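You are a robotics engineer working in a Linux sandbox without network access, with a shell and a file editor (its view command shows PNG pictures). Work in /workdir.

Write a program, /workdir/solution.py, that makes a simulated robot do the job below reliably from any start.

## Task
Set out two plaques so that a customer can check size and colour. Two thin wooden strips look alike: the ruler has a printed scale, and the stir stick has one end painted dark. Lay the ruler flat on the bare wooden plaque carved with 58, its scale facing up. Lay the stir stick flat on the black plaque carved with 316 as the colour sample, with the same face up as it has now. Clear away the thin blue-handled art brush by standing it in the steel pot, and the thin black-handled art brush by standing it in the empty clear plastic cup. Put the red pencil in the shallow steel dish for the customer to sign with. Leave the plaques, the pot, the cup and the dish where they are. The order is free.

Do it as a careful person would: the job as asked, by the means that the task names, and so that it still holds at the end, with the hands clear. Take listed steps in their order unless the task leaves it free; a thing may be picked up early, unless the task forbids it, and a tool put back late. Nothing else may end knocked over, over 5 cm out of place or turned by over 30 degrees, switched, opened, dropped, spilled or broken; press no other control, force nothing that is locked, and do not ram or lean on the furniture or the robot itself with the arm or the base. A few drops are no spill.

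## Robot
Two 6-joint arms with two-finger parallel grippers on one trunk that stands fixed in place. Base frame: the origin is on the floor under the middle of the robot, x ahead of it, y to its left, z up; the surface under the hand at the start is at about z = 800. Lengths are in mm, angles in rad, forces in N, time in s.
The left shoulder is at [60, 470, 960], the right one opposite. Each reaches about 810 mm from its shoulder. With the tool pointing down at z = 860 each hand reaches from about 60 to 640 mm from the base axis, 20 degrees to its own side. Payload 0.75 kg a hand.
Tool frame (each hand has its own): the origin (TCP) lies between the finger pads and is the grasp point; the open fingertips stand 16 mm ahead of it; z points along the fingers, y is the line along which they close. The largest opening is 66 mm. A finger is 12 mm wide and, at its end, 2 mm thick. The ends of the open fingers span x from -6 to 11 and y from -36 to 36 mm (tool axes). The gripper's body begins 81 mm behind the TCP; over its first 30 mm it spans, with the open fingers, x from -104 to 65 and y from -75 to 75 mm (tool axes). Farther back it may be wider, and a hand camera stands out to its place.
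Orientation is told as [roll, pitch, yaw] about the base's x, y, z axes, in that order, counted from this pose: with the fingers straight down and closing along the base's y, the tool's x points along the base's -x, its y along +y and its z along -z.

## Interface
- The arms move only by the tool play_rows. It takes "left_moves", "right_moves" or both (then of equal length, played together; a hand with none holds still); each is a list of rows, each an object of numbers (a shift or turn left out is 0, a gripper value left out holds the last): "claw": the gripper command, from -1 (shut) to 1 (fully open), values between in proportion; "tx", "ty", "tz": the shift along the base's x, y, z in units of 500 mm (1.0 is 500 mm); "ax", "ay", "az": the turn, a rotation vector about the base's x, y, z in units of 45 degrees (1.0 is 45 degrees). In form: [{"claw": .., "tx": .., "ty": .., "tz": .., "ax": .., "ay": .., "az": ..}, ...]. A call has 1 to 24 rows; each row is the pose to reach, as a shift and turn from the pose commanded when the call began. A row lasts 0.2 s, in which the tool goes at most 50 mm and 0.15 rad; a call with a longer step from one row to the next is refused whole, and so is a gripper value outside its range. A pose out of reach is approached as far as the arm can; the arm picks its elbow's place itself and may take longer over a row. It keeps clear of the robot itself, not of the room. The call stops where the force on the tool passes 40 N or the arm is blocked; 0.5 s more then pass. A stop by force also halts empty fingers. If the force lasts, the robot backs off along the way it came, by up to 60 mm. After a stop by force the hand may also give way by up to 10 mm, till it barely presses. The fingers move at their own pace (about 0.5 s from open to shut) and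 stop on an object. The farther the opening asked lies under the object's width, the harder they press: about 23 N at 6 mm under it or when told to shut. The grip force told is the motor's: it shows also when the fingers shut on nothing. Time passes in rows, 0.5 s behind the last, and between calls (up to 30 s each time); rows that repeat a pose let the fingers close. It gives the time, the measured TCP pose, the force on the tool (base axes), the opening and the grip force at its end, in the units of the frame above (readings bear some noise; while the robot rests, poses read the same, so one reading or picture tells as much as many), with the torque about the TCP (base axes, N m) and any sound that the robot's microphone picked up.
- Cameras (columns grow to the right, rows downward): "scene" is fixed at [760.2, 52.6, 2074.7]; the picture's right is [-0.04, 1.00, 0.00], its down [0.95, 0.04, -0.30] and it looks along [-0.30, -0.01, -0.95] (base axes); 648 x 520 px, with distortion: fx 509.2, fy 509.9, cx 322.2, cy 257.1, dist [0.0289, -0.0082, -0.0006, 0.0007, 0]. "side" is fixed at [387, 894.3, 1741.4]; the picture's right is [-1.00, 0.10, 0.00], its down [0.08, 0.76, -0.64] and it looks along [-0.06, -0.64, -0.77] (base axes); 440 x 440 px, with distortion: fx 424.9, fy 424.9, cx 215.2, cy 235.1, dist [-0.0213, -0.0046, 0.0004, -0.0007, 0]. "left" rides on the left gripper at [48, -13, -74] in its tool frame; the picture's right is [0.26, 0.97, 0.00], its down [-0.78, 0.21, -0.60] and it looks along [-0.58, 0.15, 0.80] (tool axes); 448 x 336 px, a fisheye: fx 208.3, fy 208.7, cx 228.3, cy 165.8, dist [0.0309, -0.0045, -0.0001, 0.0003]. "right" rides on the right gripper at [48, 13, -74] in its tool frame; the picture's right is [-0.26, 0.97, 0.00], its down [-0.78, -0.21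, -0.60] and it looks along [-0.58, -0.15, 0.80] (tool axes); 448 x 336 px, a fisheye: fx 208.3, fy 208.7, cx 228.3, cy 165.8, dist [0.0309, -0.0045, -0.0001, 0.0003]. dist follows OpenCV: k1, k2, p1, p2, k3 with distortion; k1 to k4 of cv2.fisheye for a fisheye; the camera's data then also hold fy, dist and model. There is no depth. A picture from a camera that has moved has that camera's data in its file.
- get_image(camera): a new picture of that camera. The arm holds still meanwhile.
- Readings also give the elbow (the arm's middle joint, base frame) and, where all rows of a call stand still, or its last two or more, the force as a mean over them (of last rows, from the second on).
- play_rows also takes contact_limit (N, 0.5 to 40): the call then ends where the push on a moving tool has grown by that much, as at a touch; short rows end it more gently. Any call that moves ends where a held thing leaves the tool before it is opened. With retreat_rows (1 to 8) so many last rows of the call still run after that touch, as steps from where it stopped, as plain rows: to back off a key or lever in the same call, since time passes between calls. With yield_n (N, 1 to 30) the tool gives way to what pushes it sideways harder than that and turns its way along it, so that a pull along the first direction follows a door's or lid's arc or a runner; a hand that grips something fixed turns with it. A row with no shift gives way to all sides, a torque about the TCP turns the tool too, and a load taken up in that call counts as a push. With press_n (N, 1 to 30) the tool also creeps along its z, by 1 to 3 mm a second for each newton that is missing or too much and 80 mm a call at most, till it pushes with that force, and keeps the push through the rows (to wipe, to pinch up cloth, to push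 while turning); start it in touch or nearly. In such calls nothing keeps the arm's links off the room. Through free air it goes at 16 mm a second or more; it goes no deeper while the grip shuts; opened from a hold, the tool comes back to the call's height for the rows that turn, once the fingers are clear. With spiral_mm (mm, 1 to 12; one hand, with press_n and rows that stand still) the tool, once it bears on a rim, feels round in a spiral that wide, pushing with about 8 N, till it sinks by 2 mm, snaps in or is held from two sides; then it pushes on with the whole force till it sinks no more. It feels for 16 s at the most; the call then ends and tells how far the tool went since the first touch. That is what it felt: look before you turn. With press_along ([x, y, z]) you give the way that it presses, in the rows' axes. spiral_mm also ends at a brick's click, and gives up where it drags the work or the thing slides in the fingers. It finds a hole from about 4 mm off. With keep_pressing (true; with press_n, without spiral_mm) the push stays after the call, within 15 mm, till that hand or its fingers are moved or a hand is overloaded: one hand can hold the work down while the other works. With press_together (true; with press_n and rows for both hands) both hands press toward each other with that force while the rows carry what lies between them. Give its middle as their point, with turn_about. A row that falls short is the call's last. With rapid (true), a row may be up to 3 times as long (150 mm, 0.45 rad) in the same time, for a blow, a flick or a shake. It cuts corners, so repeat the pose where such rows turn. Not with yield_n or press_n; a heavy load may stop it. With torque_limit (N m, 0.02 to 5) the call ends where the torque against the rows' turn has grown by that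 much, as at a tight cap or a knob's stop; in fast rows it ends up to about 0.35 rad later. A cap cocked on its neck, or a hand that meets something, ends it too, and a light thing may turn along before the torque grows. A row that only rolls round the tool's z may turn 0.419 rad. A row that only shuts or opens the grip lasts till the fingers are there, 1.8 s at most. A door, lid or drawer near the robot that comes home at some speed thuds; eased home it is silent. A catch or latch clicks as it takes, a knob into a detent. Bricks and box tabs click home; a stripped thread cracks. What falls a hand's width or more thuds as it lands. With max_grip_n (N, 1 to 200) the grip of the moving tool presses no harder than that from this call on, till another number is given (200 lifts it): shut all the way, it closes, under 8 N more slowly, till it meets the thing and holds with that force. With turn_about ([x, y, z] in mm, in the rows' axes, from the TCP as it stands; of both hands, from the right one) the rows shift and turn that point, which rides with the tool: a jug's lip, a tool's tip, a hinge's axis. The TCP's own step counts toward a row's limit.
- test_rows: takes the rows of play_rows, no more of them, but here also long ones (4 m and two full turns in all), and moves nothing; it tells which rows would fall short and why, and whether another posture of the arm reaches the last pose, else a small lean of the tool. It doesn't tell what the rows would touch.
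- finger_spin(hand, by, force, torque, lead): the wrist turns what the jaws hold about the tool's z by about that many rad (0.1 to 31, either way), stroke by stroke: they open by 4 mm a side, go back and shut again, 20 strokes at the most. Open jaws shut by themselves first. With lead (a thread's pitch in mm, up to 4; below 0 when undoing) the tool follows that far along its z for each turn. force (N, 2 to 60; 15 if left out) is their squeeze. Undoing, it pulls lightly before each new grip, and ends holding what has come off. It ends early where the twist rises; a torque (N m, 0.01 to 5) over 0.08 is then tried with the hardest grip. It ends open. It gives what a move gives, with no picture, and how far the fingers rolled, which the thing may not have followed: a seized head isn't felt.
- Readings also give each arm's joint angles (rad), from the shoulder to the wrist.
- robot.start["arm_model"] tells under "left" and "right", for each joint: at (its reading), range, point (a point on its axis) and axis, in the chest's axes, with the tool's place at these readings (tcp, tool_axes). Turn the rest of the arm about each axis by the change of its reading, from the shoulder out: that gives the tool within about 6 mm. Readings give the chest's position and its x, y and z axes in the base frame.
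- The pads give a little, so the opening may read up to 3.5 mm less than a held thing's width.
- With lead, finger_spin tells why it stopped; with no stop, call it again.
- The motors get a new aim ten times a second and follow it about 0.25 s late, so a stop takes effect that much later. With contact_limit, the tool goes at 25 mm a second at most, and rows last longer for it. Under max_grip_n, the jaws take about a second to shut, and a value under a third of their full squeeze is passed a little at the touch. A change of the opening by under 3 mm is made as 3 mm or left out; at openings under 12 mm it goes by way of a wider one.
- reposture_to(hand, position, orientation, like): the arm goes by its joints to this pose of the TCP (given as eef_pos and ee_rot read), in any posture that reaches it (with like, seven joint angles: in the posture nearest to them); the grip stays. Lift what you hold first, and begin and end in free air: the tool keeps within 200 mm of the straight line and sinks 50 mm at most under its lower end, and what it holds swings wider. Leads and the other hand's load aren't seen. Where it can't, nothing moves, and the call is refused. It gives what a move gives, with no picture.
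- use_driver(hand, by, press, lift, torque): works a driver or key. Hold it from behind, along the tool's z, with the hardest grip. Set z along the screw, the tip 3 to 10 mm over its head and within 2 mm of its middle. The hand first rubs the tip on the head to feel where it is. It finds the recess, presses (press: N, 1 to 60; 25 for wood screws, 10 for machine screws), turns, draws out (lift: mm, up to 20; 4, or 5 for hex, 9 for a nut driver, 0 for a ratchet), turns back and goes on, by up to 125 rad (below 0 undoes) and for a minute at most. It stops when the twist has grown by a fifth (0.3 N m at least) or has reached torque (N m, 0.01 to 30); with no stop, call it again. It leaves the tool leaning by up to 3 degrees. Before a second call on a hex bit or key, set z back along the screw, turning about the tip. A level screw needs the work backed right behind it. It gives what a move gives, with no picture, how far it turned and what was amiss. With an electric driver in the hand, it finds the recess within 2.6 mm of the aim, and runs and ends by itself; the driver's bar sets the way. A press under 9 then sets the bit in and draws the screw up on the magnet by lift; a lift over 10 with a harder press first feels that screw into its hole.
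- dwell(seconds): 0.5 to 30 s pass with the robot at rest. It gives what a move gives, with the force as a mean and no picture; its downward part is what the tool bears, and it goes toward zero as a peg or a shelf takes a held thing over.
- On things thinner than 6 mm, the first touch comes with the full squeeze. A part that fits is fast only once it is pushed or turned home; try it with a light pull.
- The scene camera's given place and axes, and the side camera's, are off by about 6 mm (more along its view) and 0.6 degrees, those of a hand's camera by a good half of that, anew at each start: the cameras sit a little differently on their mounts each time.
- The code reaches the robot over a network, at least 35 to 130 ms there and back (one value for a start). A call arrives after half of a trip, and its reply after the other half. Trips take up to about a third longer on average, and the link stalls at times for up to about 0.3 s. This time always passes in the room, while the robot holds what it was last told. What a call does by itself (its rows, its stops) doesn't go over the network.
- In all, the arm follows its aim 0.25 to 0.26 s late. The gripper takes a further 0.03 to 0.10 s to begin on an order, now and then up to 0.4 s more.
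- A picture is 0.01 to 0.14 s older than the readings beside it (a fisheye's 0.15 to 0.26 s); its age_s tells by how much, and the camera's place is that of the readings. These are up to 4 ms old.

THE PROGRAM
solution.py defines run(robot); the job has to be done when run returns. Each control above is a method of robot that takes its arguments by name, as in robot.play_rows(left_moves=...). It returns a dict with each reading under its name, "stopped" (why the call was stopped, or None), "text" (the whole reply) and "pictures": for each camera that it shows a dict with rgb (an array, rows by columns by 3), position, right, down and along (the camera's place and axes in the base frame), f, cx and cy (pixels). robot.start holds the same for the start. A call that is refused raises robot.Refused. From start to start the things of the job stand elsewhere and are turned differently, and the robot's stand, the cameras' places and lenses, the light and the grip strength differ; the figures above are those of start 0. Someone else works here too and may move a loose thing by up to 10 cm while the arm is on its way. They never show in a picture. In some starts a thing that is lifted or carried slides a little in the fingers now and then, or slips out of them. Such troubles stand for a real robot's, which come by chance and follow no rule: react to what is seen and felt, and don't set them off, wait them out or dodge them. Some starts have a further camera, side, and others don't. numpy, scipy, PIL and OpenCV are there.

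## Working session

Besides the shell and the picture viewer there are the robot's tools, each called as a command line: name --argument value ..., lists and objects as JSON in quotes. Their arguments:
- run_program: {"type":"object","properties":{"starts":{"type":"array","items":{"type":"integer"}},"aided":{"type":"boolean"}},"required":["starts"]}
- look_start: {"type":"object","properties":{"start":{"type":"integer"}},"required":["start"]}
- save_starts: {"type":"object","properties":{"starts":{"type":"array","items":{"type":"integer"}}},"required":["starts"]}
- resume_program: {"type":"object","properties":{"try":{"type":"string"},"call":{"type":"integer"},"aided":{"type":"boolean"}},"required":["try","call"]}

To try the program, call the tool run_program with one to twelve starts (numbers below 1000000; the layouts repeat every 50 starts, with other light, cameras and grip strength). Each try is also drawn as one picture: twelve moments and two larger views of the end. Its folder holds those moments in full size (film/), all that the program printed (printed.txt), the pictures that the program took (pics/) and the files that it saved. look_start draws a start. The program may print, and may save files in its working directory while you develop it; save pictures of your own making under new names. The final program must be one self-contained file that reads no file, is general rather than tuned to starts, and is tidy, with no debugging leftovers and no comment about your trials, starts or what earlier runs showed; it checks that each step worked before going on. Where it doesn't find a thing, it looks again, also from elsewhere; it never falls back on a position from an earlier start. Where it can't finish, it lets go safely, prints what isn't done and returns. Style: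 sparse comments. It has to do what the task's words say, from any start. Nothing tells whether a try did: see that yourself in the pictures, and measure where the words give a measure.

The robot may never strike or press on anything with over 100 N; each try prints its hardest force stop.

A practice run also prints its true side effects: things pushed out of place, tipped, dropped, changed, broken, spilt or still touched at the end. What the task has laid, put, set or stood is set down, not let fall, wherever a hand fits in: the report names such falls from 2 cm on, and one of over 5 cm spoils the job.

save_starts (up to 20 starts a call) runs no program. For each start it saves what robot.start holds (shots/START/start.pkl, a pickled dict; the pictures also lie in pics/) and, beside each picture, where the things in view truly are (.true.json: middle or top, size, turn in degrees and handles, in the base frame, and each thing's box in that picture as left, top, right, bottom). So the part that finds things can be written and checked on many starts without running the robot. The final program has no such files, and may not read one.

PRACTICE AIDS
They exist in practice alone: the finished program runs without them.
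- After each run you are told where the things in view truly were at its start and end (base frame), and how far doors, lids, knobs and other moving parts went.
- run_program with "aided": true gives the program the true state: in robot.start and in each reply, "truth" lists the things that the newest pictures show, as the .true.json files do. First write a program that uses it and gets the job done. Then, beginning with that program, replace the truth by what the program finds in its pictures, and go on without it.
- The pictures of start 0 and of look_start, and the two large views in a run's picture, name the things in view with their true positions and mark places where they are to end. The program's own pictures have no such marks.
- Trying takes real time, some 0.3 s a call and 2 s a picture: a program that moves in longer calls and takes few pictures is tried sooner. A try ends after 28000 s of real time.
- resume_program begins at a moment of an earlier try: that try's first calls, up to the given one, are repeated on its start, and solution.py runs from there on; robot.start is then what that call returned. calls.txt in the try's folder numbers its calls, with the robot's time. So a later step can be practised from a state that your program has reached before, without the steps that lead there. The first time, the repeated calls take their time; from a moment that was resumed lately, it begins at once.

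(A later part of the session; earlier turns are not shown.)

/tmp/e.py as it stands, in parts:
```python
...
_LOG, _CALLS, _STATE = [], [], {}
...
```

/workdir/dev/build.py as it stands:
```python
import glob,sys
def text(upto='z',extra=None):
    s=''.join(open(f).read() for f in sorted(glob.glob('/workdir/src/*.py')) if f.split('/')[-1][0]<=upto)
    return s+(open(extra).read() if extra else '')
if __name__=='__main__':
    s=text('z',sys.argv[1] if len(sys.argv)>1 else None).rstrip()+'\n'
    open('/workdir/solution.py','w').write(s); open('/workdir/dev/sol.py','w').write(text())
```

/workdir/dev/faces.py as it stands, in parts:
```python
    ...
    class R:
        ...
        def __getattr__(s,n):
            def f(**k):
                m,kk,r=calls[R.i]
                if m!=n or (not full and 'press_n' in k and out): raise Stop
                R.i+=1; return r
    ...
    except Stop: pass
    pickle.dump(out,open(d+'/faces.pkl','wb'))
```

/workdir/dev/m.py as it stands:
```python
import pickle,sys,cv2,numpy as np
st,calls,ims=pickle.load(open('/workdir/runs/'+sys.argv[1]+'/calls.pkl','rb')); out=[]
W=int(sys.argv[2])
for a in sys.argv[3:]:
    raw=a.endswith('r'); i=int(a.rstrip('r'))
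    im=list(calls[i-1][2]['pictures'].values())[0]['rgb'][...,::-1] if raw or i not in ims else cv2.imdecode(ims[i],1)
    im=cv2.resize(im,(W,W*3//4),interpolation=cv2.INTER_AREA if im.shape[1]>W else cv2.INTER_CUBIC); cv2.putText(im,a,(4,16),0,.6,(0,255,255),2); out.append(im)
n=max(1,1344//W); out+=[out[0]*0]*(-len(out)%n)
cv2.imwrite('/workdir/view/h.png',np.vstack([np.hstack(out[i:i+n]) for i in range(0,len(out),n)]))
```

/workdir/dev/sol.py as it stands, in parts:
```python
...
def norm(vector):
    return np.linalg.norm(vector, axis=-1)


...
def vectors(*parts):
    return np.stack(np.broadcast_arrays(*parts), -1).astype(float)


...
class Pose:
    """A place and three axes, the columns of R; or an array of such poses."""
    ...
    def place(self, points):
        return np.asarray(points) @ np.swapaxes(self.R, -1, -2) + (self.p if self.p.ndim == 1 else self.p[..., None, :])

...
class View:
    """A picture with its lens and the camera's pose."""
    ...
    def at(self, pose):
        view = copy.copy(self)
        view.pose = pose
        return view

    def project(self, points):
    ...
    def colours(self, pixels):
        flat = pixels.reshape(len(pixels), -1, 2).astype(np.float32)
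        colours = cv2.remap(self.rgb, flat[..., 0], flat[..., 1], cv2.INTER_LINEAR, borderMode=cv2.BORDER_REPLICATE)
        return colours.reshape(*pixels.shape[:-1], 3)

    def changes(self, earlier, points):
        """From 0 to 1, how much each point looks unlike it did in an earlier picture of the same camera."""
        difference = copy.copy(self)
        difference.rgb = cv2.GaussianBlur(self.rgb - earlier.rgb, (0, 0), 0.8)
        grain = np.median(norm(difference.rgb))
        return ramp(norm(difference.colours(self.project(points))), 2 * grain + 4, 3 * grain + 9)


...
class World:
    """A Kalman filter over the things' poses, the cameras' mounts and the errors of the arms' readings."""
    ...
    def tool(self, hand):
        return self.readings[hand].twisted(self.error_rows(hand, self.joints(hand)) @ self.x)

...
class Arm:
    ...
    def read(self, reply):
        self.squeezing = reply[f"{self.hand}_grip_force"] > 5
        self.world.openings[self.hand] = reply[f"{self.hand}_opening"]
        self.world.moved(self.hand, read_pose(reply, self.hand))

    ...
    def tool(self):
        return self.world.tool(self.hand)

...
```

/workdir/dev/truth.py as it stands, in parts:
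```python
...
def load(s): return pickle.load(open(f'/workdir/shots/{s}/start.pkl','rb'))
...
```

```bash
cd /workdir; grep "look left" runs/026_start162/log.txt | cut -c1-8 | tr '\n' ' '; echo; sed -n '/^\[142\] PICK/,/^\[163\] PICK/p' runs/026_start162/log.txt | cut -c1-170; python dev/m.py 026_start162 672 122r 127r 165r 168r
```

```text
[121] lo [123] lo [126] lo [132] lo [135] lo [144] lo [147] lo [153] lo [165] lo [168] lo [174] lo [176] lo [186] lo [189] lo [194] lo [196] lo [200] lo [209] lo [213] lo [218] lo [221] lo [226] lo 
[142] PICK stir stick>black plaque left cost 1 spot -137 pitch 11 flip 1 goal None turn
[143]  move l  [289. 167. 916.] err [-0.8  0.7  1.9] [ 0.  -0.1 -0.3] F [-7.7, 10.7, 1.2] o 42.9 t 266.4
[144] look left blackpl:33/33 bluebru:31/31 e:3/3 cup:17/20 fingers:34/40 nearedg:21/21 pencil:36/36 e:3/3 stirsti:42/42 e:4/4  dl [ 0.6  0.6 -1. ][ 0.2 -0.2 -0.2]
[145]  move l  [289. 167. 851.] err [ 1.3 -0.3 -0.4] [-0.1  0.1  0. ] F [0.7, -3.5, 7.3] o 42.9 t 268.6
[146]  move l  [289. 167. 827.] err [-1.  -0.  -0.6] [0.1 0.2 0.1] F [1.6, -1.0, 6.6] o 42.9 t 269.8
[147] look left blackpl:6/6 bluebru:19/23 e:3/3 fingers:37/40 nearedg:8/8 pencil:36/36 e:3/3 stirsti:32/32 e:4/4  dl [0.6 0.8 0.3][ 0.2 -0.  -0. ]
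[148]  move l  [289. 167. 818.] err [-1.3  0.8  1. ] [ 0.3  0.2 -0. ] F [1.6, -1.9, 5.8] o 42.9 t 271.2
[149]  press [278.6, 161.3, 817.0] [3.4, -4.8, 17.2] 42.6 272.6
[150]  press [278.5, 161.3, 817.1] [2.2, -0.8, 5.8] 42.6 274.0
[150]  touched [-1.   0.8 -0.5]
[151]  press [278.3, 161.4, 817.1] [0.8, -2.9, 9.7] 25.8 276.2
[151]  jaws 0 -> 25.8 33.3 [287.3 168.1 815.7] 
[152]  move l  [287. 168. 851.] err [-0.  -1.5 -0.8] [-0.3  0.3  0. ] F [-0.3, 0.2, -9.8] o 25.8 t 278.2
[153] look left blackpl:14/14 bluebru:24/25 e:3/3 cup:6/6 nearedg:9/9 pencil:25/25 e:3/3 stirsti:24/24 e:3/3  dl [-0.1 -0.  -0.7][-0.1  0.1  0. ] grip [ 0.1 -0.   0.1][0.
[155]  move l  [ 289.  264. 1120.] err [-0.7  1.8 -0.2] [ 0.  -0.2  0.2] F [0.3, -1.5, -9.4] o 26.7 t 283.7
[159]  move l  [290. 444. 819.] err [-1.1 -1.9  0.4] [-0.   0.2 -0.2] F [1.2, 1.3, 9.7] o 25.8 t 296.9
[159] SEAT stir stick 800.0 [0. 0. 0.]
[160]  jaws 38 -> 38.0 0.0 [288.5 442.  819.3] 
[161]  move l  [289. 442. 869.] err [ 1.   0.2 -0.8] [-0.  -0.2 -0.3] F [2.2, -2.1, -11.4] o 38.0 t 300.3
[161] TURNED stir stick ([279.0, 302.0, 802.0], -91.0, 180)
[162]  move l  [ 105.  225. 1100.] err [-1.   3.1  0.9] [-0.1  0.2  0.4] F [1.3, -2.5, -7.9] o 65.8 t 303.4
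[163] look scene barepla:40/54 blackbr:40/40 e:9/9 blackpl:52/52 bluebru:38/39 e:8/9 cup:34/44 dish:37/39 nearedg:72/72 pencil:25/25 e:6/6 pot:20/23 sideedg:25/25 stirsti
[163] FOUND {'stir stick': [0.95, 287.47, 300.05, 4.71]}
[163] SEAT stir stick 800.0 [0. 0. 0.]
[163] look scene barepla:40/54 blackbr:40/40 e:9/9 blackpl:52/52 bluebru:38/39 e:8/9 cup:34/44 dish:37/39 nearedg:72/72 pencil:25/25 e:6/6 pot:20/23 sideedg:25/25 stirsti
[163] SURVEY ruler* [ 11. -25.] stir st [ 8. -3.] bare pl [ 7. -7.] black p [ 8. -5.] blue br [ 9. -3.] black b [ 8. -3.] pencil [ 9. -3.] pot [ 7. -2.] cup [ 8. -3.] dis
[163] PICK stir stick>black plaque left cost 4 spot -15 pitch 0 flip 1 goal [20.   0.  26.5] carryTraceback (most recent call last):
  File "/workdir/dev/m.py", line 6, in <module>
    im=list(calls[i-1][2]['pictures'].values())[0]['rgb'][...,::-1] if raw or i not in ims else cv2.imdecode(ims[i],1)
       ~~~~~~~~~~~~~~~~~~~~~~~~~~~~~~~~~~~~~~~~^^^
IndexError: list index out of range
```

```bash
cd /workdir; python dev/m.py 026_start162 672 123r 126r 165r 168r
```

```text
(no output)
```

View /workdir/view/h.png

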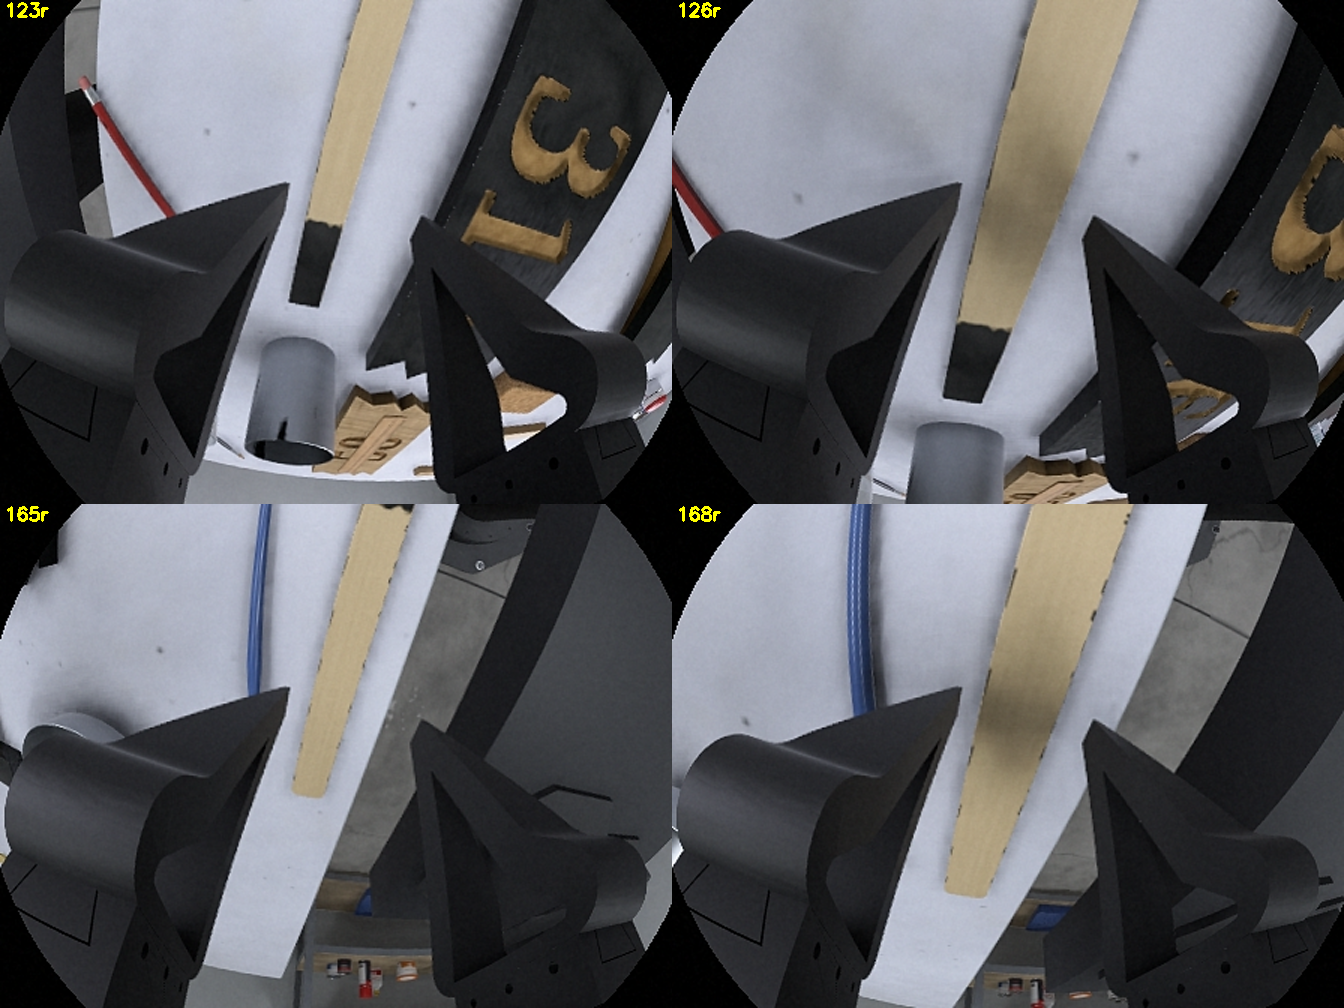

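```bash
cd /workdir/dev; export OMP_NUM_THREADS=1; sed -e "s/'ruler'/'stir stick'/g; s/faces.pkl/faces_s.pkl/; s/full=run in .*/full=True/; s/if m!=n or (not full and 'press_n' in k and out)/if m!=n or S._STATE.get('done')/" faces.py > faces_s.py; python - <<'E'
s=open('/workdir/dev/faces_s.py').read()
s=s.replace("        return r\n    S.World.look","        if t.settled: S._STATE['done']=1\n        return r\n    S.World.look")
open('/workdir/dev/faces_s.py','w').write(s)
E
echo 026_start162 026_start151 026_start169 023_start129 023_start130 023_start131 | xargs -P2 -n1 python faces_s.py >/dev/null 2>&1; cat > faces3.py <<'E'
import pickle,glob
from sol import *
ims=[]
for f in sorted(glob.glob('/workdir/runs/*/faces_s.pkl')):
    for s in pickle.load(open(f,'rb')):
        v=View(s['pic']).at(Pose(*s['cam'])); P=Pose(*s['pose']); tool=Pose(*s['tool'])
        h=tool.p[2]-816
        if h>40 or norm(tool.p[:2]-P.p[:2])>60: continue
        x,y=np.meshgrid(np.arange(-150,150,0.25),np.arange(-18,18.1,0.25))
        g=np.ascontiguousarray(v.colours(v.project(P.place(vectors(x,y,4).reshape(-1,3)).reshape(*x.shape,3))).astype(np.uint8)[...,::-1])
        cv2.putText(g,f"{s['run']} {s['call']} {s['tilt']}",(4,20),0,.6,(0,0,255),2); ims.append(g)
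cv2.imwrite('/workdir/view/h.png',np.vstack(ims[:11]))
E
python faces3.py
```

```text
(no output)
```

View /workdir/view/h.png

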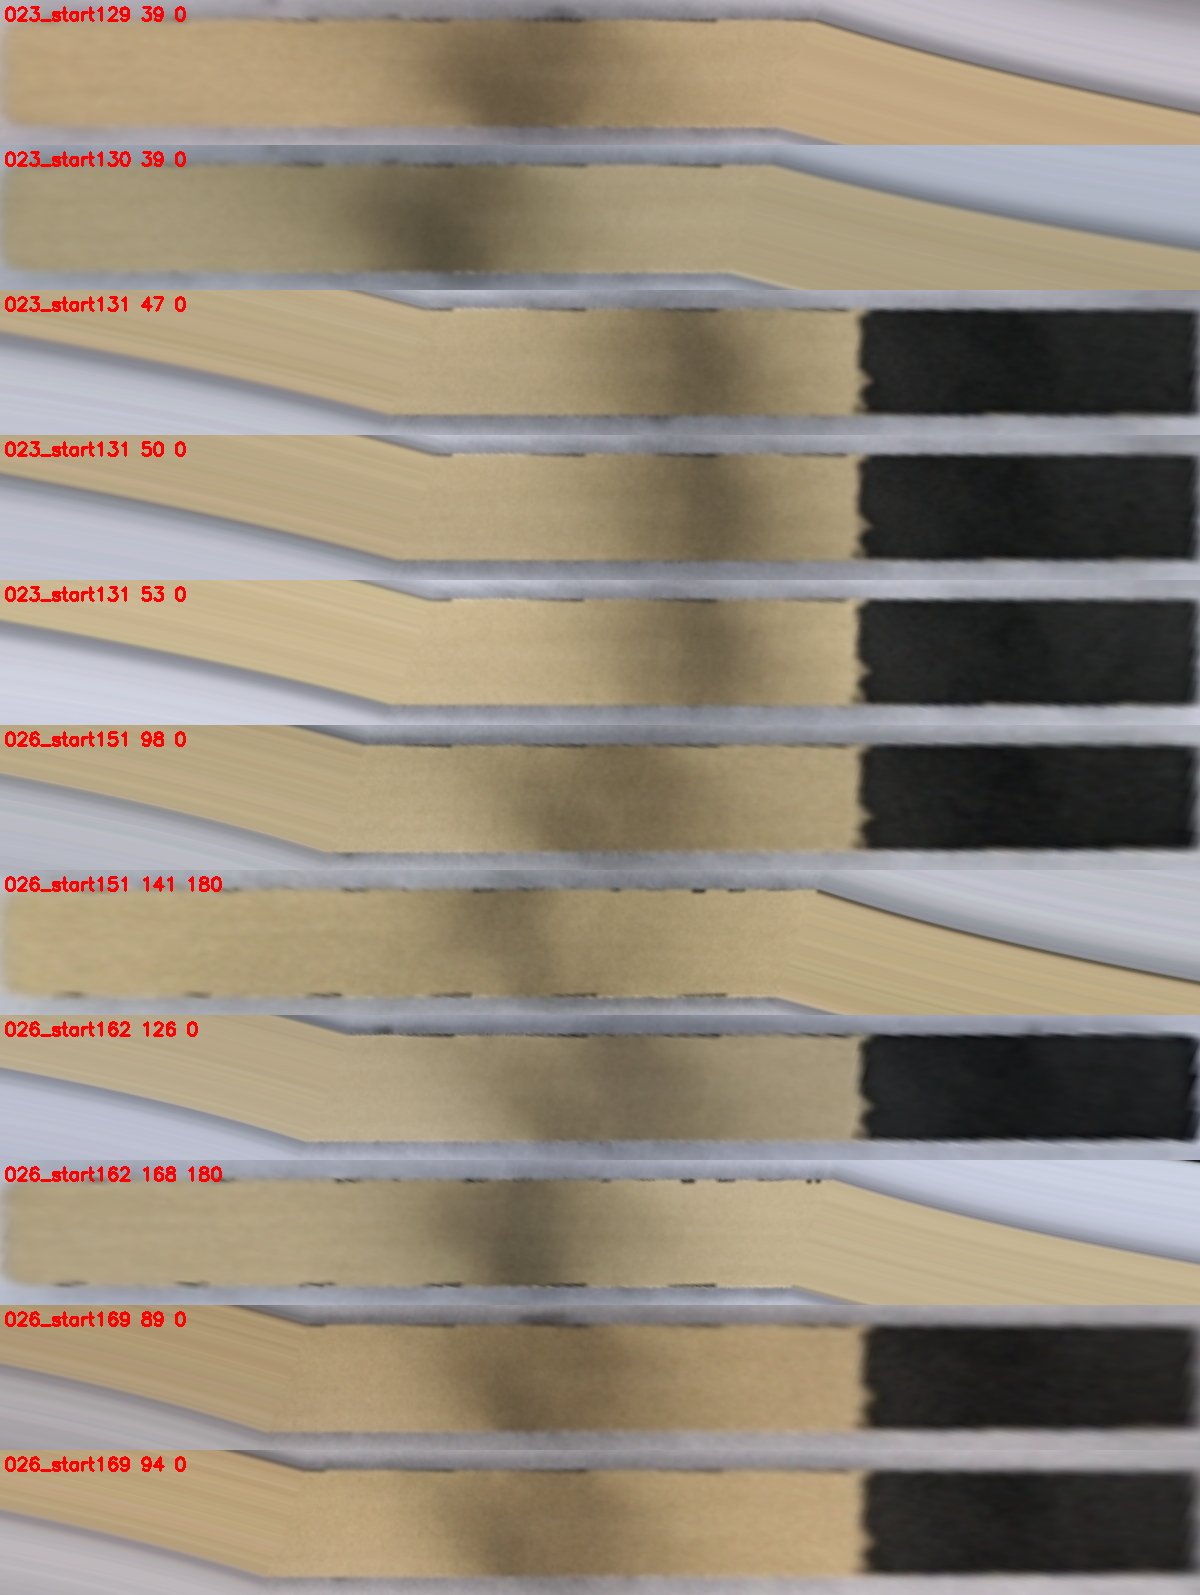

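```bash
cd /workdir/dev; python build.py trace.py
```

```text
(no output)
```

run_program --starts '[128,138,150,153,155,156,157,158,159,161,163,164]' --aided true

```text
start 128: the program ran to its end; ended at 209 s after 135 calls; force stops 0; side effects: none; picture: runs/027_start128/film.png
truly, at the start (base frame, mm): ruler middle [484.0, -335.0, 801.0], turned -101.0 degrees; bare plaque middle [714.0, -341.0, 809.0], turned -87.0 degrees; stir stick middle [476.0, 201.0, 802.0], turned -92.0 degrees; black plaque middle [610.0, 160.0, 809.0], turned -90.0 degrees; art brush middle [351.0, 264.0, 805.0], turned 127.0 degrees; brush pot middle [455.0, -64.0, 852.0], turned -91.0 degrees; art brush middle [320.0, -421.0, 805.0], turned 88.0 degrees; mixing cup middle [381.0, -171.0, 843.0], turned 176.0 degrees; pencil middle [382.0, 79.0, 804.0], turned -64.0 degrees; steel parts dish middle [520.0, 559.0, 820.0], turned 49.0 degrees
truly, at the end (base frame, mm): ruler middle [694.0, -341.0, 821.0], turned -87.0 degrees; bare plaque middle [714.0, -341.0, 809.0], turned -87.0 degrees; stir stick middle [600.0, 185.0, 821.0], turned -91.0 degrees; black plaque middle [610.0, 161.0, 809.0], turned -90.0 degrees; art brush middle [478.0, -76.0, 899.0], turned -32.0 degrees; brush pot middle [455.0, -64.0, 852.0], turned -91.0 degrees; art brush middle [341.0, -162.0, 891.0], turned 165.0 degrees; mixing cup middle [381.0, -171.0, 843.0], turned 176.0 degrees; pencil middle [479.0, 558.0, 834.0], turned 0.0 degrees; steel parts dish middle [520.0, 559.0, 820.0], turned 49.0 degrees
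truly, parts that move: right table drawer slides from 0 (shut) to 320 (open) mm: 0 at the start, 0 to 0 on the way, 0 at the end; middle table drawer slides from 0 (shut) to 320 (open) mm: 0 at the start, 0 to 0 on the way, 0 at the end

start 138: the program ran to its end; ended at 184 s after 128 calls; force stops 0; side effects: none; picture: runs/027_start138/film.png
truly, at the start (base frame, mm): ruler middle [452.0, -426.0, 801.0], turned 92.0 degrees; bare plaque middle [560.0, -400.0, 809.0], turned -90.0 degrees; stir stick middle [420.0, 90.0, 802.0], turned -90.0 degrees; black plaque middle [560.0, 60.0, 809.0], turned -90.0 degrees; art brush middle [360.0, 119.0, 805.0], turned 88.0 degrees; brush pot middle [450.0, -160.0, 852.0], turned -90.0 degrees; art brush middle [406.0, -570.0, 805.0], turned -87.0 degrees; mixing cup middle [332.0, -262.0, 843.0], turned -71.0 degrees; pencil middle [260.0, 25.0, 804.0], turned -91.0 degrees; steel parts dish middle [383.0, 443.0, 820.0], turned 130.0 degrees
truly, at the end (base frame, mm): ruler middle [558.0, -397.0, 821.0], turned 90.0 degrees; bare plaque middle [560.0, -400.0, 809.0], turned -90.0 degrees; stir stick middle [551.0, 86.0, 821.0], turned -90.0 degrees; black plaque middle [560.0, 61.0, 809.0], turned -90.0 degrees; art brush middle [429.0, -143.0, 899.0], turned 135.0 degrees; brush pot middle [450.0, -160.0, 852.0], turned -90.0 degrees; art brush middle [332.0, -302.0, 890.0], turned -91.0 degrees; mixing cup middle [332.0, -260.0, 843.0], turned -71.0 degrees; pencil middle [348.0, 462.0, 834.0], turned -30.0 degrees; steel parts dish middle [383.0, 443.0, 820.0], turned 130.0 degrees

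start 150: the program ran to its end; ended at 348 s after 178 calls; force stops 0; side effects: none; picture: runs/027_start150/film.png
truly, at the start (base frame, mm): ruler middle [437.0, -365.0, 801.0], turned -98.0 degrees; bare plaque middle [672.0, -346.0, 809.0], turned -94.0 degrees; stir stick middle [470.0, 190.0, 802.0], turned -90.0 degrees; black plaque middle [610.0, 160.0, 809.0], turned -90.0 degrees; art brush middle [410.0, 179.0, 805.0], turned 110.0 degrees; brush pot middle [466.0, -4.0, 852.0], turned 87.0 degrees; art brush middle [333.0, -352.0, 805.0], turned -101.0 degrees; mixing cup middle [348.0, -134.0, 843.0], turned -67.0 degrees; pencil middle [320.0, 133.0, 804.0], turned 72.0 degrees; steel parts dish middle [372.0, 522.0, 820.0], turned 50.0 degrees
truly, at the end (base frame, mm): ruler middle [663.0, -365.0, 821.0], turned -93.0 degrees; bare plaque middle [672.0, -346.0, 809.0], turned -94.0 degrees; stir stick middle [392.0, 190.0, 802.0], turned -67.0 degrees; black plaque middle [610.0, 160.0, 809.0], turned -90.0 degrees; art brush middle [378.0, 167.0, 803.0], turned 114.0 degrees; brush pot middle [466.0, -4.0, 852.0], turned 87.0 degrees; art brush middle [360.0, -173.0, 890.0], turned -74.0 degrees; mixing cup middle [348.0, -134.0, 843.0], turned -67.0 degrees; pencil middle [354.0, 554.0, 834.0], turned 120.0 degrees; steel parts dish middle [372.0, 522.0, 820.0], turned 50.0 degrees
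truly, parts that move: right table drawer slides from 0 (shut) to 320 (open) mm: 0 at the start, 0 to 0 on the way, 0 at the end
Trying again: the stir stick slipped out of the fingers.
Trying again: the fingers did not get hold of the stir stick.
Trying again: the fingers did not get hold of the stir stick.
Trying again: the stir stick is not where it was.
Trying again: the fingers did not get hold of the stir stick.
Trying again: the fingers did not get hold of the stir stick.
Trying again: the fingers did not get hold of the stir stick.
Not done: the stir stick is not in its place at the black plaque.
Not done: the blue brush is not in its place at the pot.

start 153: the program ran to its end; ended at 192 s after 129 calls; force stops 1, the hardest at 40 N; side effects: none; picture: runs/027_start153/film.png
truly, at the start (base frame, mm): ruler middle [420.0, -320.0, 801.0], turned -90.0 degrees; bare plaque middle [523.0, -400.0, 809.0], turned -89.0 degrees; stir stick middle [420.0, 190.0, 802.0], turned -90.0 degrees; black plaque middle [560.0, 161.0, 809.0], turned -90.0 degrees; art brush middle [298.0, 327.0, 805.0], turned -50.0 degrees; brush pot middle [450.0, -60.0, 852.0], turned -90.0 degrees; art brush middle [271.0, -353.0, 805.0], turned -72.0 degrees; mixing cup middle [333.0, -169.0, 843.0], turned 104.0 degrees; pencil middle [315.0, -16.0, 804.0], turned 20.0 degrees; steel parts dish middle [355.0, 544.0, 820.0], turned 76.0 degrees
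truly, at the end (base frame, mm): ruler middle [523.0, -393.0, 821.0], turned -89.0 degrees; bare plaque middle [523.0, -400.0, 809.0], turned -89.0 degrees; stir stick middle [551.0, 163.0, 821.0], turned -90.0 degrees; black plaque middle [560.0, 161.0, 809.0], turned -90.0 degrees; art brush middle [459.0, -85.0, 899.0], turned -74.0 degrees; brush pot middle [450.0, -60.0, 852.0], turned -90.0 degrees; art brush middle [343.0, -209.0, 890.0], turned -76.0 degrees; mixing cup middle [333.0, -169.0, 843.0], turned 104.0 degrees; pencil middle [327.0, 516.0, 834.0], turned 45.0 degrees; steel parts dish middle [355.0, 544.0, 820.0], turned 76.0 degrees

start 155: the program ran to its end; ended at 225 s after 155 calls; force stops 0; side effects: none; picture: runs/027_start155/film.png
truly, at the start (base frame, mm): ruler middle [420.0, -420.0, 801.0], turned -90.0 degrees; bare plaque middle [616.0, -455.0, 809.0], turned 83.0 degrees; stir stick middle [420.0, 90.0, 802.0], turned -90.0 degrees; black plaque middle [565.0, 38.0, 809.0], turned -86.0 degrees; art brush middle [287.0, 184.0, 805.0], turned -61.0 degrees; brush pot middle [421.0, -122.0, 852.0], turned -62.0 degrees; art brush middle [312.0, -415.0, 805.0], turned 106.0 degrees; mixing cup middle [290.0, -194.0, 843.0], turned 124.0 degrees; pencil middle [309.0, 6.0, 804.0], turned -32.0 degrees; steel parts dish middle [413.0, 456.0, 820.0], turned -53.0 degrees
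truly, at the end (base frame, mm): ruler middle [615.0, -456.0, 821.0], turned -97.0 degrees; bare plaque middle [616.0, -455.0, 809.0], turned 83.0 degrees; stir stick middle [557.0, 56.0, 821.0], turned -86.0 degrees; black plaque middle [565.0, 38.0, 809.0], turned -86.0 degrees; art brush middle [441.0, -139.0, 899.0], turned -42.0 degrees; brush pot middle [421.0, -122.0, 852.0], turned -62.0 degrees; art brush middle [251.0, -186.0, 891.0], turned 166.0 degrees; mixing cup middle [291.0, -194.0, 843.0], turned 124.0 degrees; pencil middle [381.0, 437.0, 833.0], turned 30.0 degrees; steel parts dish middle [413.0, 456.0, 820.0], turned -53.0 degrees
Trying again: the blue brush is not where it was.

start 156: the program ran to its end; ended at 204 s after 130 calls; force stops 0; side effects: none; picture: runs/027_start156/film.png
truly, at the start (base frame, mm): ruler middle [471.0, -521.0, 801.0], turned -98.0 degrees; bare plaque middle [622.0, -430.0, 809.0], turned 85.0 degrees; stir stick middle [470.0, 90.0, 802.0], turned -90.0 degrees; black plaque middle [610.0, 61.0, 809.0], turned -90.0 degrees; art brush middle [436.0, 83.0, 805.0], turned -87.0 degrees; brush pot middle [500.0, -160.0, 852.0], turned -90.0 degrees; art brush middle [335.0, -545.0, 805.0], turned -60.0 degrees; mixing cup middle [386.0, -258.0, 843.0], turned 64.0 degrees; pencil middle [361.0, -105.0, 804.0], turned 144.0 degrees; steel parts dish middle [525.0, 375.0, 820.0], turned 97.0 degrees; wide foam brush middle [690.0, 378.0, 808.0], turned 78.0 degrees; wide foam brush head middle [708.0, 459.0, 812.0]
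truly, at the end (base frame, mm): ruler middle [623.0, -438.0, 821.0], turned -95.0 degrees; bare plaque middle [622.0, -430.0, 809.0], turned 85.0 degrees; stir stick middle [601.0, 78.0, 821.0], turned -90.0 degrees; black plaque middle [610.0, 61.0, 809.0], turned -90.0 degrees; art brush middle [526.0, -161.0, 899.0], turned 0.0 degrees; brush pot middle [500.0, -160.0, 852.0], turned -90.0 degrees; art brush middle [386.0, -299.0, 890.0], turned -90.0 degrees; mixing cup middle [386.0, -257.0, 843.0], turned 64.0 degrees; pencil middle [486.0, 363.0, 835.0], turned -165.0 degrees; steel parts dish middle [525.0, 375.0, 820.0], turned 97.0 degrees
truly, parts that move: right table drawer slides from 0 (shut) to 320 (open) mm: 0 at the start, 0 to 0 on the way, 0 at the end

start 157: the program ran to its end; ended at 223 s after 154 calls; force stops 0; side effects: none; picture: runs/027_start157/film.png
truly, at the start (base frame, mm): ruler middle [420.0, -420.0, 801.0], turned -90.0 degrees; bare plaque middle [567.0, -428.0, 809.0], turned -77.0 degrees; stir stick middle [420.0, 90.0, 802.0], turned -90.0 degrees; black plaque middle [560.0, 61.0, 809.0], turned -90.0 degrees; art brush middle [339.0, 248.0, 805.0], turned -84.0 degrees; brush pot middle [426.0, -121.0, 852.0], turned 168.0 degrees; art brush middle [362.0, -460.0, 805.0], turned 93.0 degrees; mixing cup middle [335.0, -254.0, 843.0], turned -65.0 degrees; pencil middle [321.0, 13.0, 804.0], turned 99.0 degrees; steel parts dish middle [466.0, 416.0, 820.0], turned -85.0 degrees
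truly, at the end (base frame, mm): ruler middle [566.0, -428.0, 822.0], turned -77.0 degrees; bare plaque middle [567.0, -428.0, 809.0], turned -78.0 degrees; stir stick middle [550.0, 76.0, 821.0], turned -90.0 degrees; black plaque middle [560.0, 61.0, 809.0], turned -90.0 degrees; art brush middle [448.0, -135.0, 899.0], turned -29.0 degrees; brush pot middle [426.0, -121.0, 852.0], turned 168.0 degrees; art brush middle [295.0, -244.0, 890.0], turned 166.0 degrees; mixing cup middle [335.0, -254.0, 843.0], turned -65.0 degrees; pencil middle [436.0, 432.0, 833.0], turned 150.0 degrees; steel parts dish middle [466.0, 416.0, 820.0], turned -85.0 degrees
Trying again: the ruler is not where it was.

start 158: the program ran to its end; ended at 222 s after 151 calls; force stops 0; side effects: none; picture: runs/027_start158/film.png
truly, at the start (base frame, mm): ruler middle [433.0, -404.0, 801.0], turned -90.0 degrees; bare plaque middle [558.0, -408.0, 809.0], turned 87.0 degrees; stir stick middle [406.0, 99.0, 802.0], turned -100.0 degrees; black plaque middle [560.0, 60.0, 809.0], turned -90.0 degrees; art brush middle [325.0, 268.0, 805.0], turned -100.0 degrees; brush pot middle [430.0, -123.0, 852.0], turned -167.0 degrees; art brush middle [306.0, -498.0, 805.0], turned 50.0 degrees; mixing cup middle [330.0, -265.0, 843.0], turned 115.0 degrees; pencil middle [261.0, -60.0, 804.0], turned 79.0 degrees; steel parts dish middle [467.0, 493.0, 820.0], turned 120.0 degrees
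truly, at the end (base frame, mm): ruler middle [557.0, -411.0, 821.0], turned -92.0 degrees; bare plaque middle [558.0, -408.0, 809.0], turned 87.0 degrees; stir stick middle [551.0, 76.0, 821.0], turned -90.0 degrees; black plaque middle [560.0, 61.0, 809.0], turned -90.0 degrees; art brush middle [451.0, -139.0, 899.0], turned -33.0 degrees; brush pot middle [430.0, -123.0, 852.0], turned -167.0 degrees; art brush middle [291.0, -274.0, 890.0], turned -167.0 degrees; mixing cup middle [331.0, -265.0, 843.0], turned 115.0 degrees; pencil middle [437.0, 510.0, 833.0], turned 148.0 degrees; steel parts dish middle [467.0, 493.0, 820.0], turned 120.0 degrees

start 159: the program ran to its end; ended at 194 s after 128 calls; force stops 0; side effects: none; picture: runs/027_start159/film.png
truly, at the start (base frame, mm): ruler middle [517.0, -290.0, 801.0], turned -105.0 degrees; bare plaque middle [711.0, -324.0, 809.0], turned -86.0 degrees; stir stick middle [470.0, 190.0, 802.0], turned -90.0 degrees; black plaque middle [610.0, 160.0, 809.0], turned -90.0 degrees; art brush middle [386.0, 299.0, 805.0], turned 116.0 degrees; brush pot middle [478.0, -22.0, 852.0], turned -164.0 degrees; art brush middle [348.0, -350.0, 805.0], turned 123.0 degrees; mixing cup middle [383.0, -170.0, 843.0], turned -57.0 degrees; pencil middle [323.0, 96.0, 804.0], turned 75.0 degrees; steel parts dish middle [383.0, 523.0, 820.0], turned 106.0 degrees
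truly, at the end (base frame, mm): ruler middle [690.0, -324.0, 821.0], turned -86.0 degrees; bare plaque middle [711.0, -324.0, 809.0], turned -86.0 degrees; stir stick middle [600.0, 179.0, 821.0], turned 91.0 degrees; black plaque middle [610.0, 160.0, 809.0], turned -90.0 degrees; art brush middle [503.0, -29.0, 899.0], turned -12.0 degrees; brush pot middle [478.0, -22.0, 852.0], turned -164.0 degrees; art brush middle [343.0, -162.0, 890.0], turned 168.0 degrees; mixing cup middle [383.0, -170.0, 843.0], turned -57.0 degrees; pencil middle [354.0, 550.0, 834.0], turned 134.0 degrees; steel parts dish middle [383.0, 523.0, 820.0], turned 106.0 degrees

start 161: the program ran to its end; ended at 212 s after 137 calls; force stops 0; side effects: none; picture: runs/027_start161/film.png
truly, at the start (base frame, mm): ruler middle [470.0, -370.0, 801.0], turned -90.0 degrees; bare plaque middle [660.0, -429.0, 809.0], turned -98.0 degrees; stir stick middle [470.0, 140.0, 802.0], turned -90.0 degrees; black plaque middle [606.0, 69.0, 809.0], turned -91.0 degrees; art brush middle [375.0, 283.0, 805.0], turned -97.0 degrees; brush pot middle [463.0, -75.0, 852.0], turned -21.0 degrees; art brush middle [345.0, -440.0, 805.0], turned -52.0 degrees; mixing cup middle [364.0, -232.0, 843.0], turned 97.0 degrees; pencil middle [393.0, 68.0, 804.0], turned 89.0 degrees; steel parts dish middle [408.0, 506.0, 820.0], turned -102.0 degrees; right table drawer middle [510.0, -255.0, 701.0], slid to 0.0 (shut 0.0, open 320.0)
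truly, at the end (base frame, mm): ruler middle [650.0, -427.0, 821.0], turned -98.0 degrees; bare plaque middle [660.0, -429.0, 809.0], turned -98.0 degrees; stir stick middle [597.0, 93.0, 821.0], turned -90.0 degrees; black plaque middle [606.0, 69.0, 809.0], turned -91.0 degrees; art brush middle [487.0, -87.0, 899.0], turned -28.0 degrees; brush pot middle [463.0, -75.0, 852.0], turned -21.0 degrees; art brush middle [365.0, -270.0, 890.0], turned -88.0 degrees; mixing cup middle [364.0, -229.0, 843.0], turned 97.0 degrees; pencil middle [376.0, 523.0, 833.0], turned 149.0 degrees; steel parts dish middle [408.0, 506.0, 820.0], turned -102.0 degrees
truly, parts that move: right table drawer slides from 0 (shut) to 320 (open) mm: 0 at the start, 0 to 0 on the way, 0 at the end; middle table drawer slides from 0 (shut) to 320 (open) mm: 0 at the start, 0 to 0 on the way, 0 at the end
Trying again: the blue brush is not where it was.

start 163: the program ran to its end; ended at 236 s after 163 calls; force stops 0; side effects: none; picture: runs/027_start163/film.png
truly, at the start (base frame, mm): ruler middle [420.0, -420.0, 801.0], turned -90.0 degrees; bare plaque middle [624.0, -457.0, 809.0], turned -96.0 degrees; stir stick middle [420.0, 90.0, 802.0], turned -90.0 degrees; black plaque middle [560.0, 61.0, 809.0], turned -90.0 degrees; art brush middle [356.0, 114.0, 805.0], turned 100.0 degrees; brush pot middle [471.0, -209.0, 852.0], turned -116.0 degrees; art brush middle [304.0, -413.0, 805.0], turned -67.0 degrees; mixing cup middle [315.0, -234.0, 843.0], turned 99.0 degrees; pencil middle [273.0, -71.0, 804.0], turned 83.0 degrees; steel parts dish middle [480.0, 412.0, 820.0], turned 175.0 degrees; wide foam brush head middle [658.0, 459.0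, 812.0]; wide foam brush middle [640.0, 378.0, 808.0], turned 78.0 degrees; rinsing tub middle [625.0, 745.0, 847.0], turned -90.0 degrees
truly, at the end (base frame, mm): ruler middle [624.0, -454.0, 821.0], turned -96.0 degrees; bare plaque middle [624.0, -457.0, 809.0], turned -96.0 degrees; stir stick middle [551.0, 84.0, 821.0], turned -90.0 degrees; black plaque middle [560.0, 61.0, 809.0], turned -90.0 degrees; art brush middle [492.0, -226.0, 899.0], turned -41.0 degrees; brush pot middle [471.0, -209.0, 852.0], turned -117.0 degrees; art brush middle [315.0, -274.0, 891.0], turned -90.0 degrees; mixing cup middle [315.0, -233.0, 843.0], turned 99.0 degrees; pencil middle [452.0, 438.0, 834.0], turned 135.0 degrees; steel parts dish middle [480.0, 412.0, 820.0], turned 175.0 degrees
Trying again: the pencil is not where it was.

start 164: the program ran to its end; ended at 207 s after 134 calls; force stops 0; side effects: none; picture: runs/027_start164/film.png
truly, at the start (base frame, mm): ruler middle [420.0, -320.0, 801.0], turned -90.0 degrees; bare plaque middle [554.0, -323.0, 809.0], turned 100.0 degrees; stir stick middle [379.0, 218.0, 802.0], turned 93.0 degrees; black plaque middle [554.0, 132.0, 809.0], turned -91.0 degrees; art brush middle [340.0, 280.0, 805.0], turned -90.0 degrees; brush pot middle [378.0, -18.0, 852.0], turned 176.0 degrees; art brush middle [339.0, -382.0, 805.0], turned 112.0 degrees; mixing cup middle [307.0, -158.0, 843.0], turned -59.0 degrees; pencil middle [302.0, 170.0, 804.0], turned -78.0 degrees; steel parts dish middle [468.0, 468.0, 820.0], turned 172.0 degrees
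truly, at the end (base frame, mm): ruler middle [553.0, -324.0, 821.0], turned -80.0 degrees; bare plaque middle [554.0, -323.0, 809.0], turned 100.0 degrees; stir stick middle [546.0, 133.0, 821.0], turned -91.0 degrees; black plaque middle [554.0, 132.0, 809.0], turned -91.0 degrees; art brush middle [370.0, -43.0, 899.0], turned -106.0 degrees; brush pot middle [378.0, -18.0, 852.0], turned 176.0 degrees; art brush middle [305.0, -117.0, 890.0], turned 93.0 degrees; mixing cup middle [307.0, -158.0, 843.0], turned -59.0 degrees; pencil middle [434.0, 477.0, 833.0], turned -15.0 degrees; steel parts dish middle [468.0, 468.0, 820.0], turned 172.0 degrees
Trying again: the pencil is not where it was.
```

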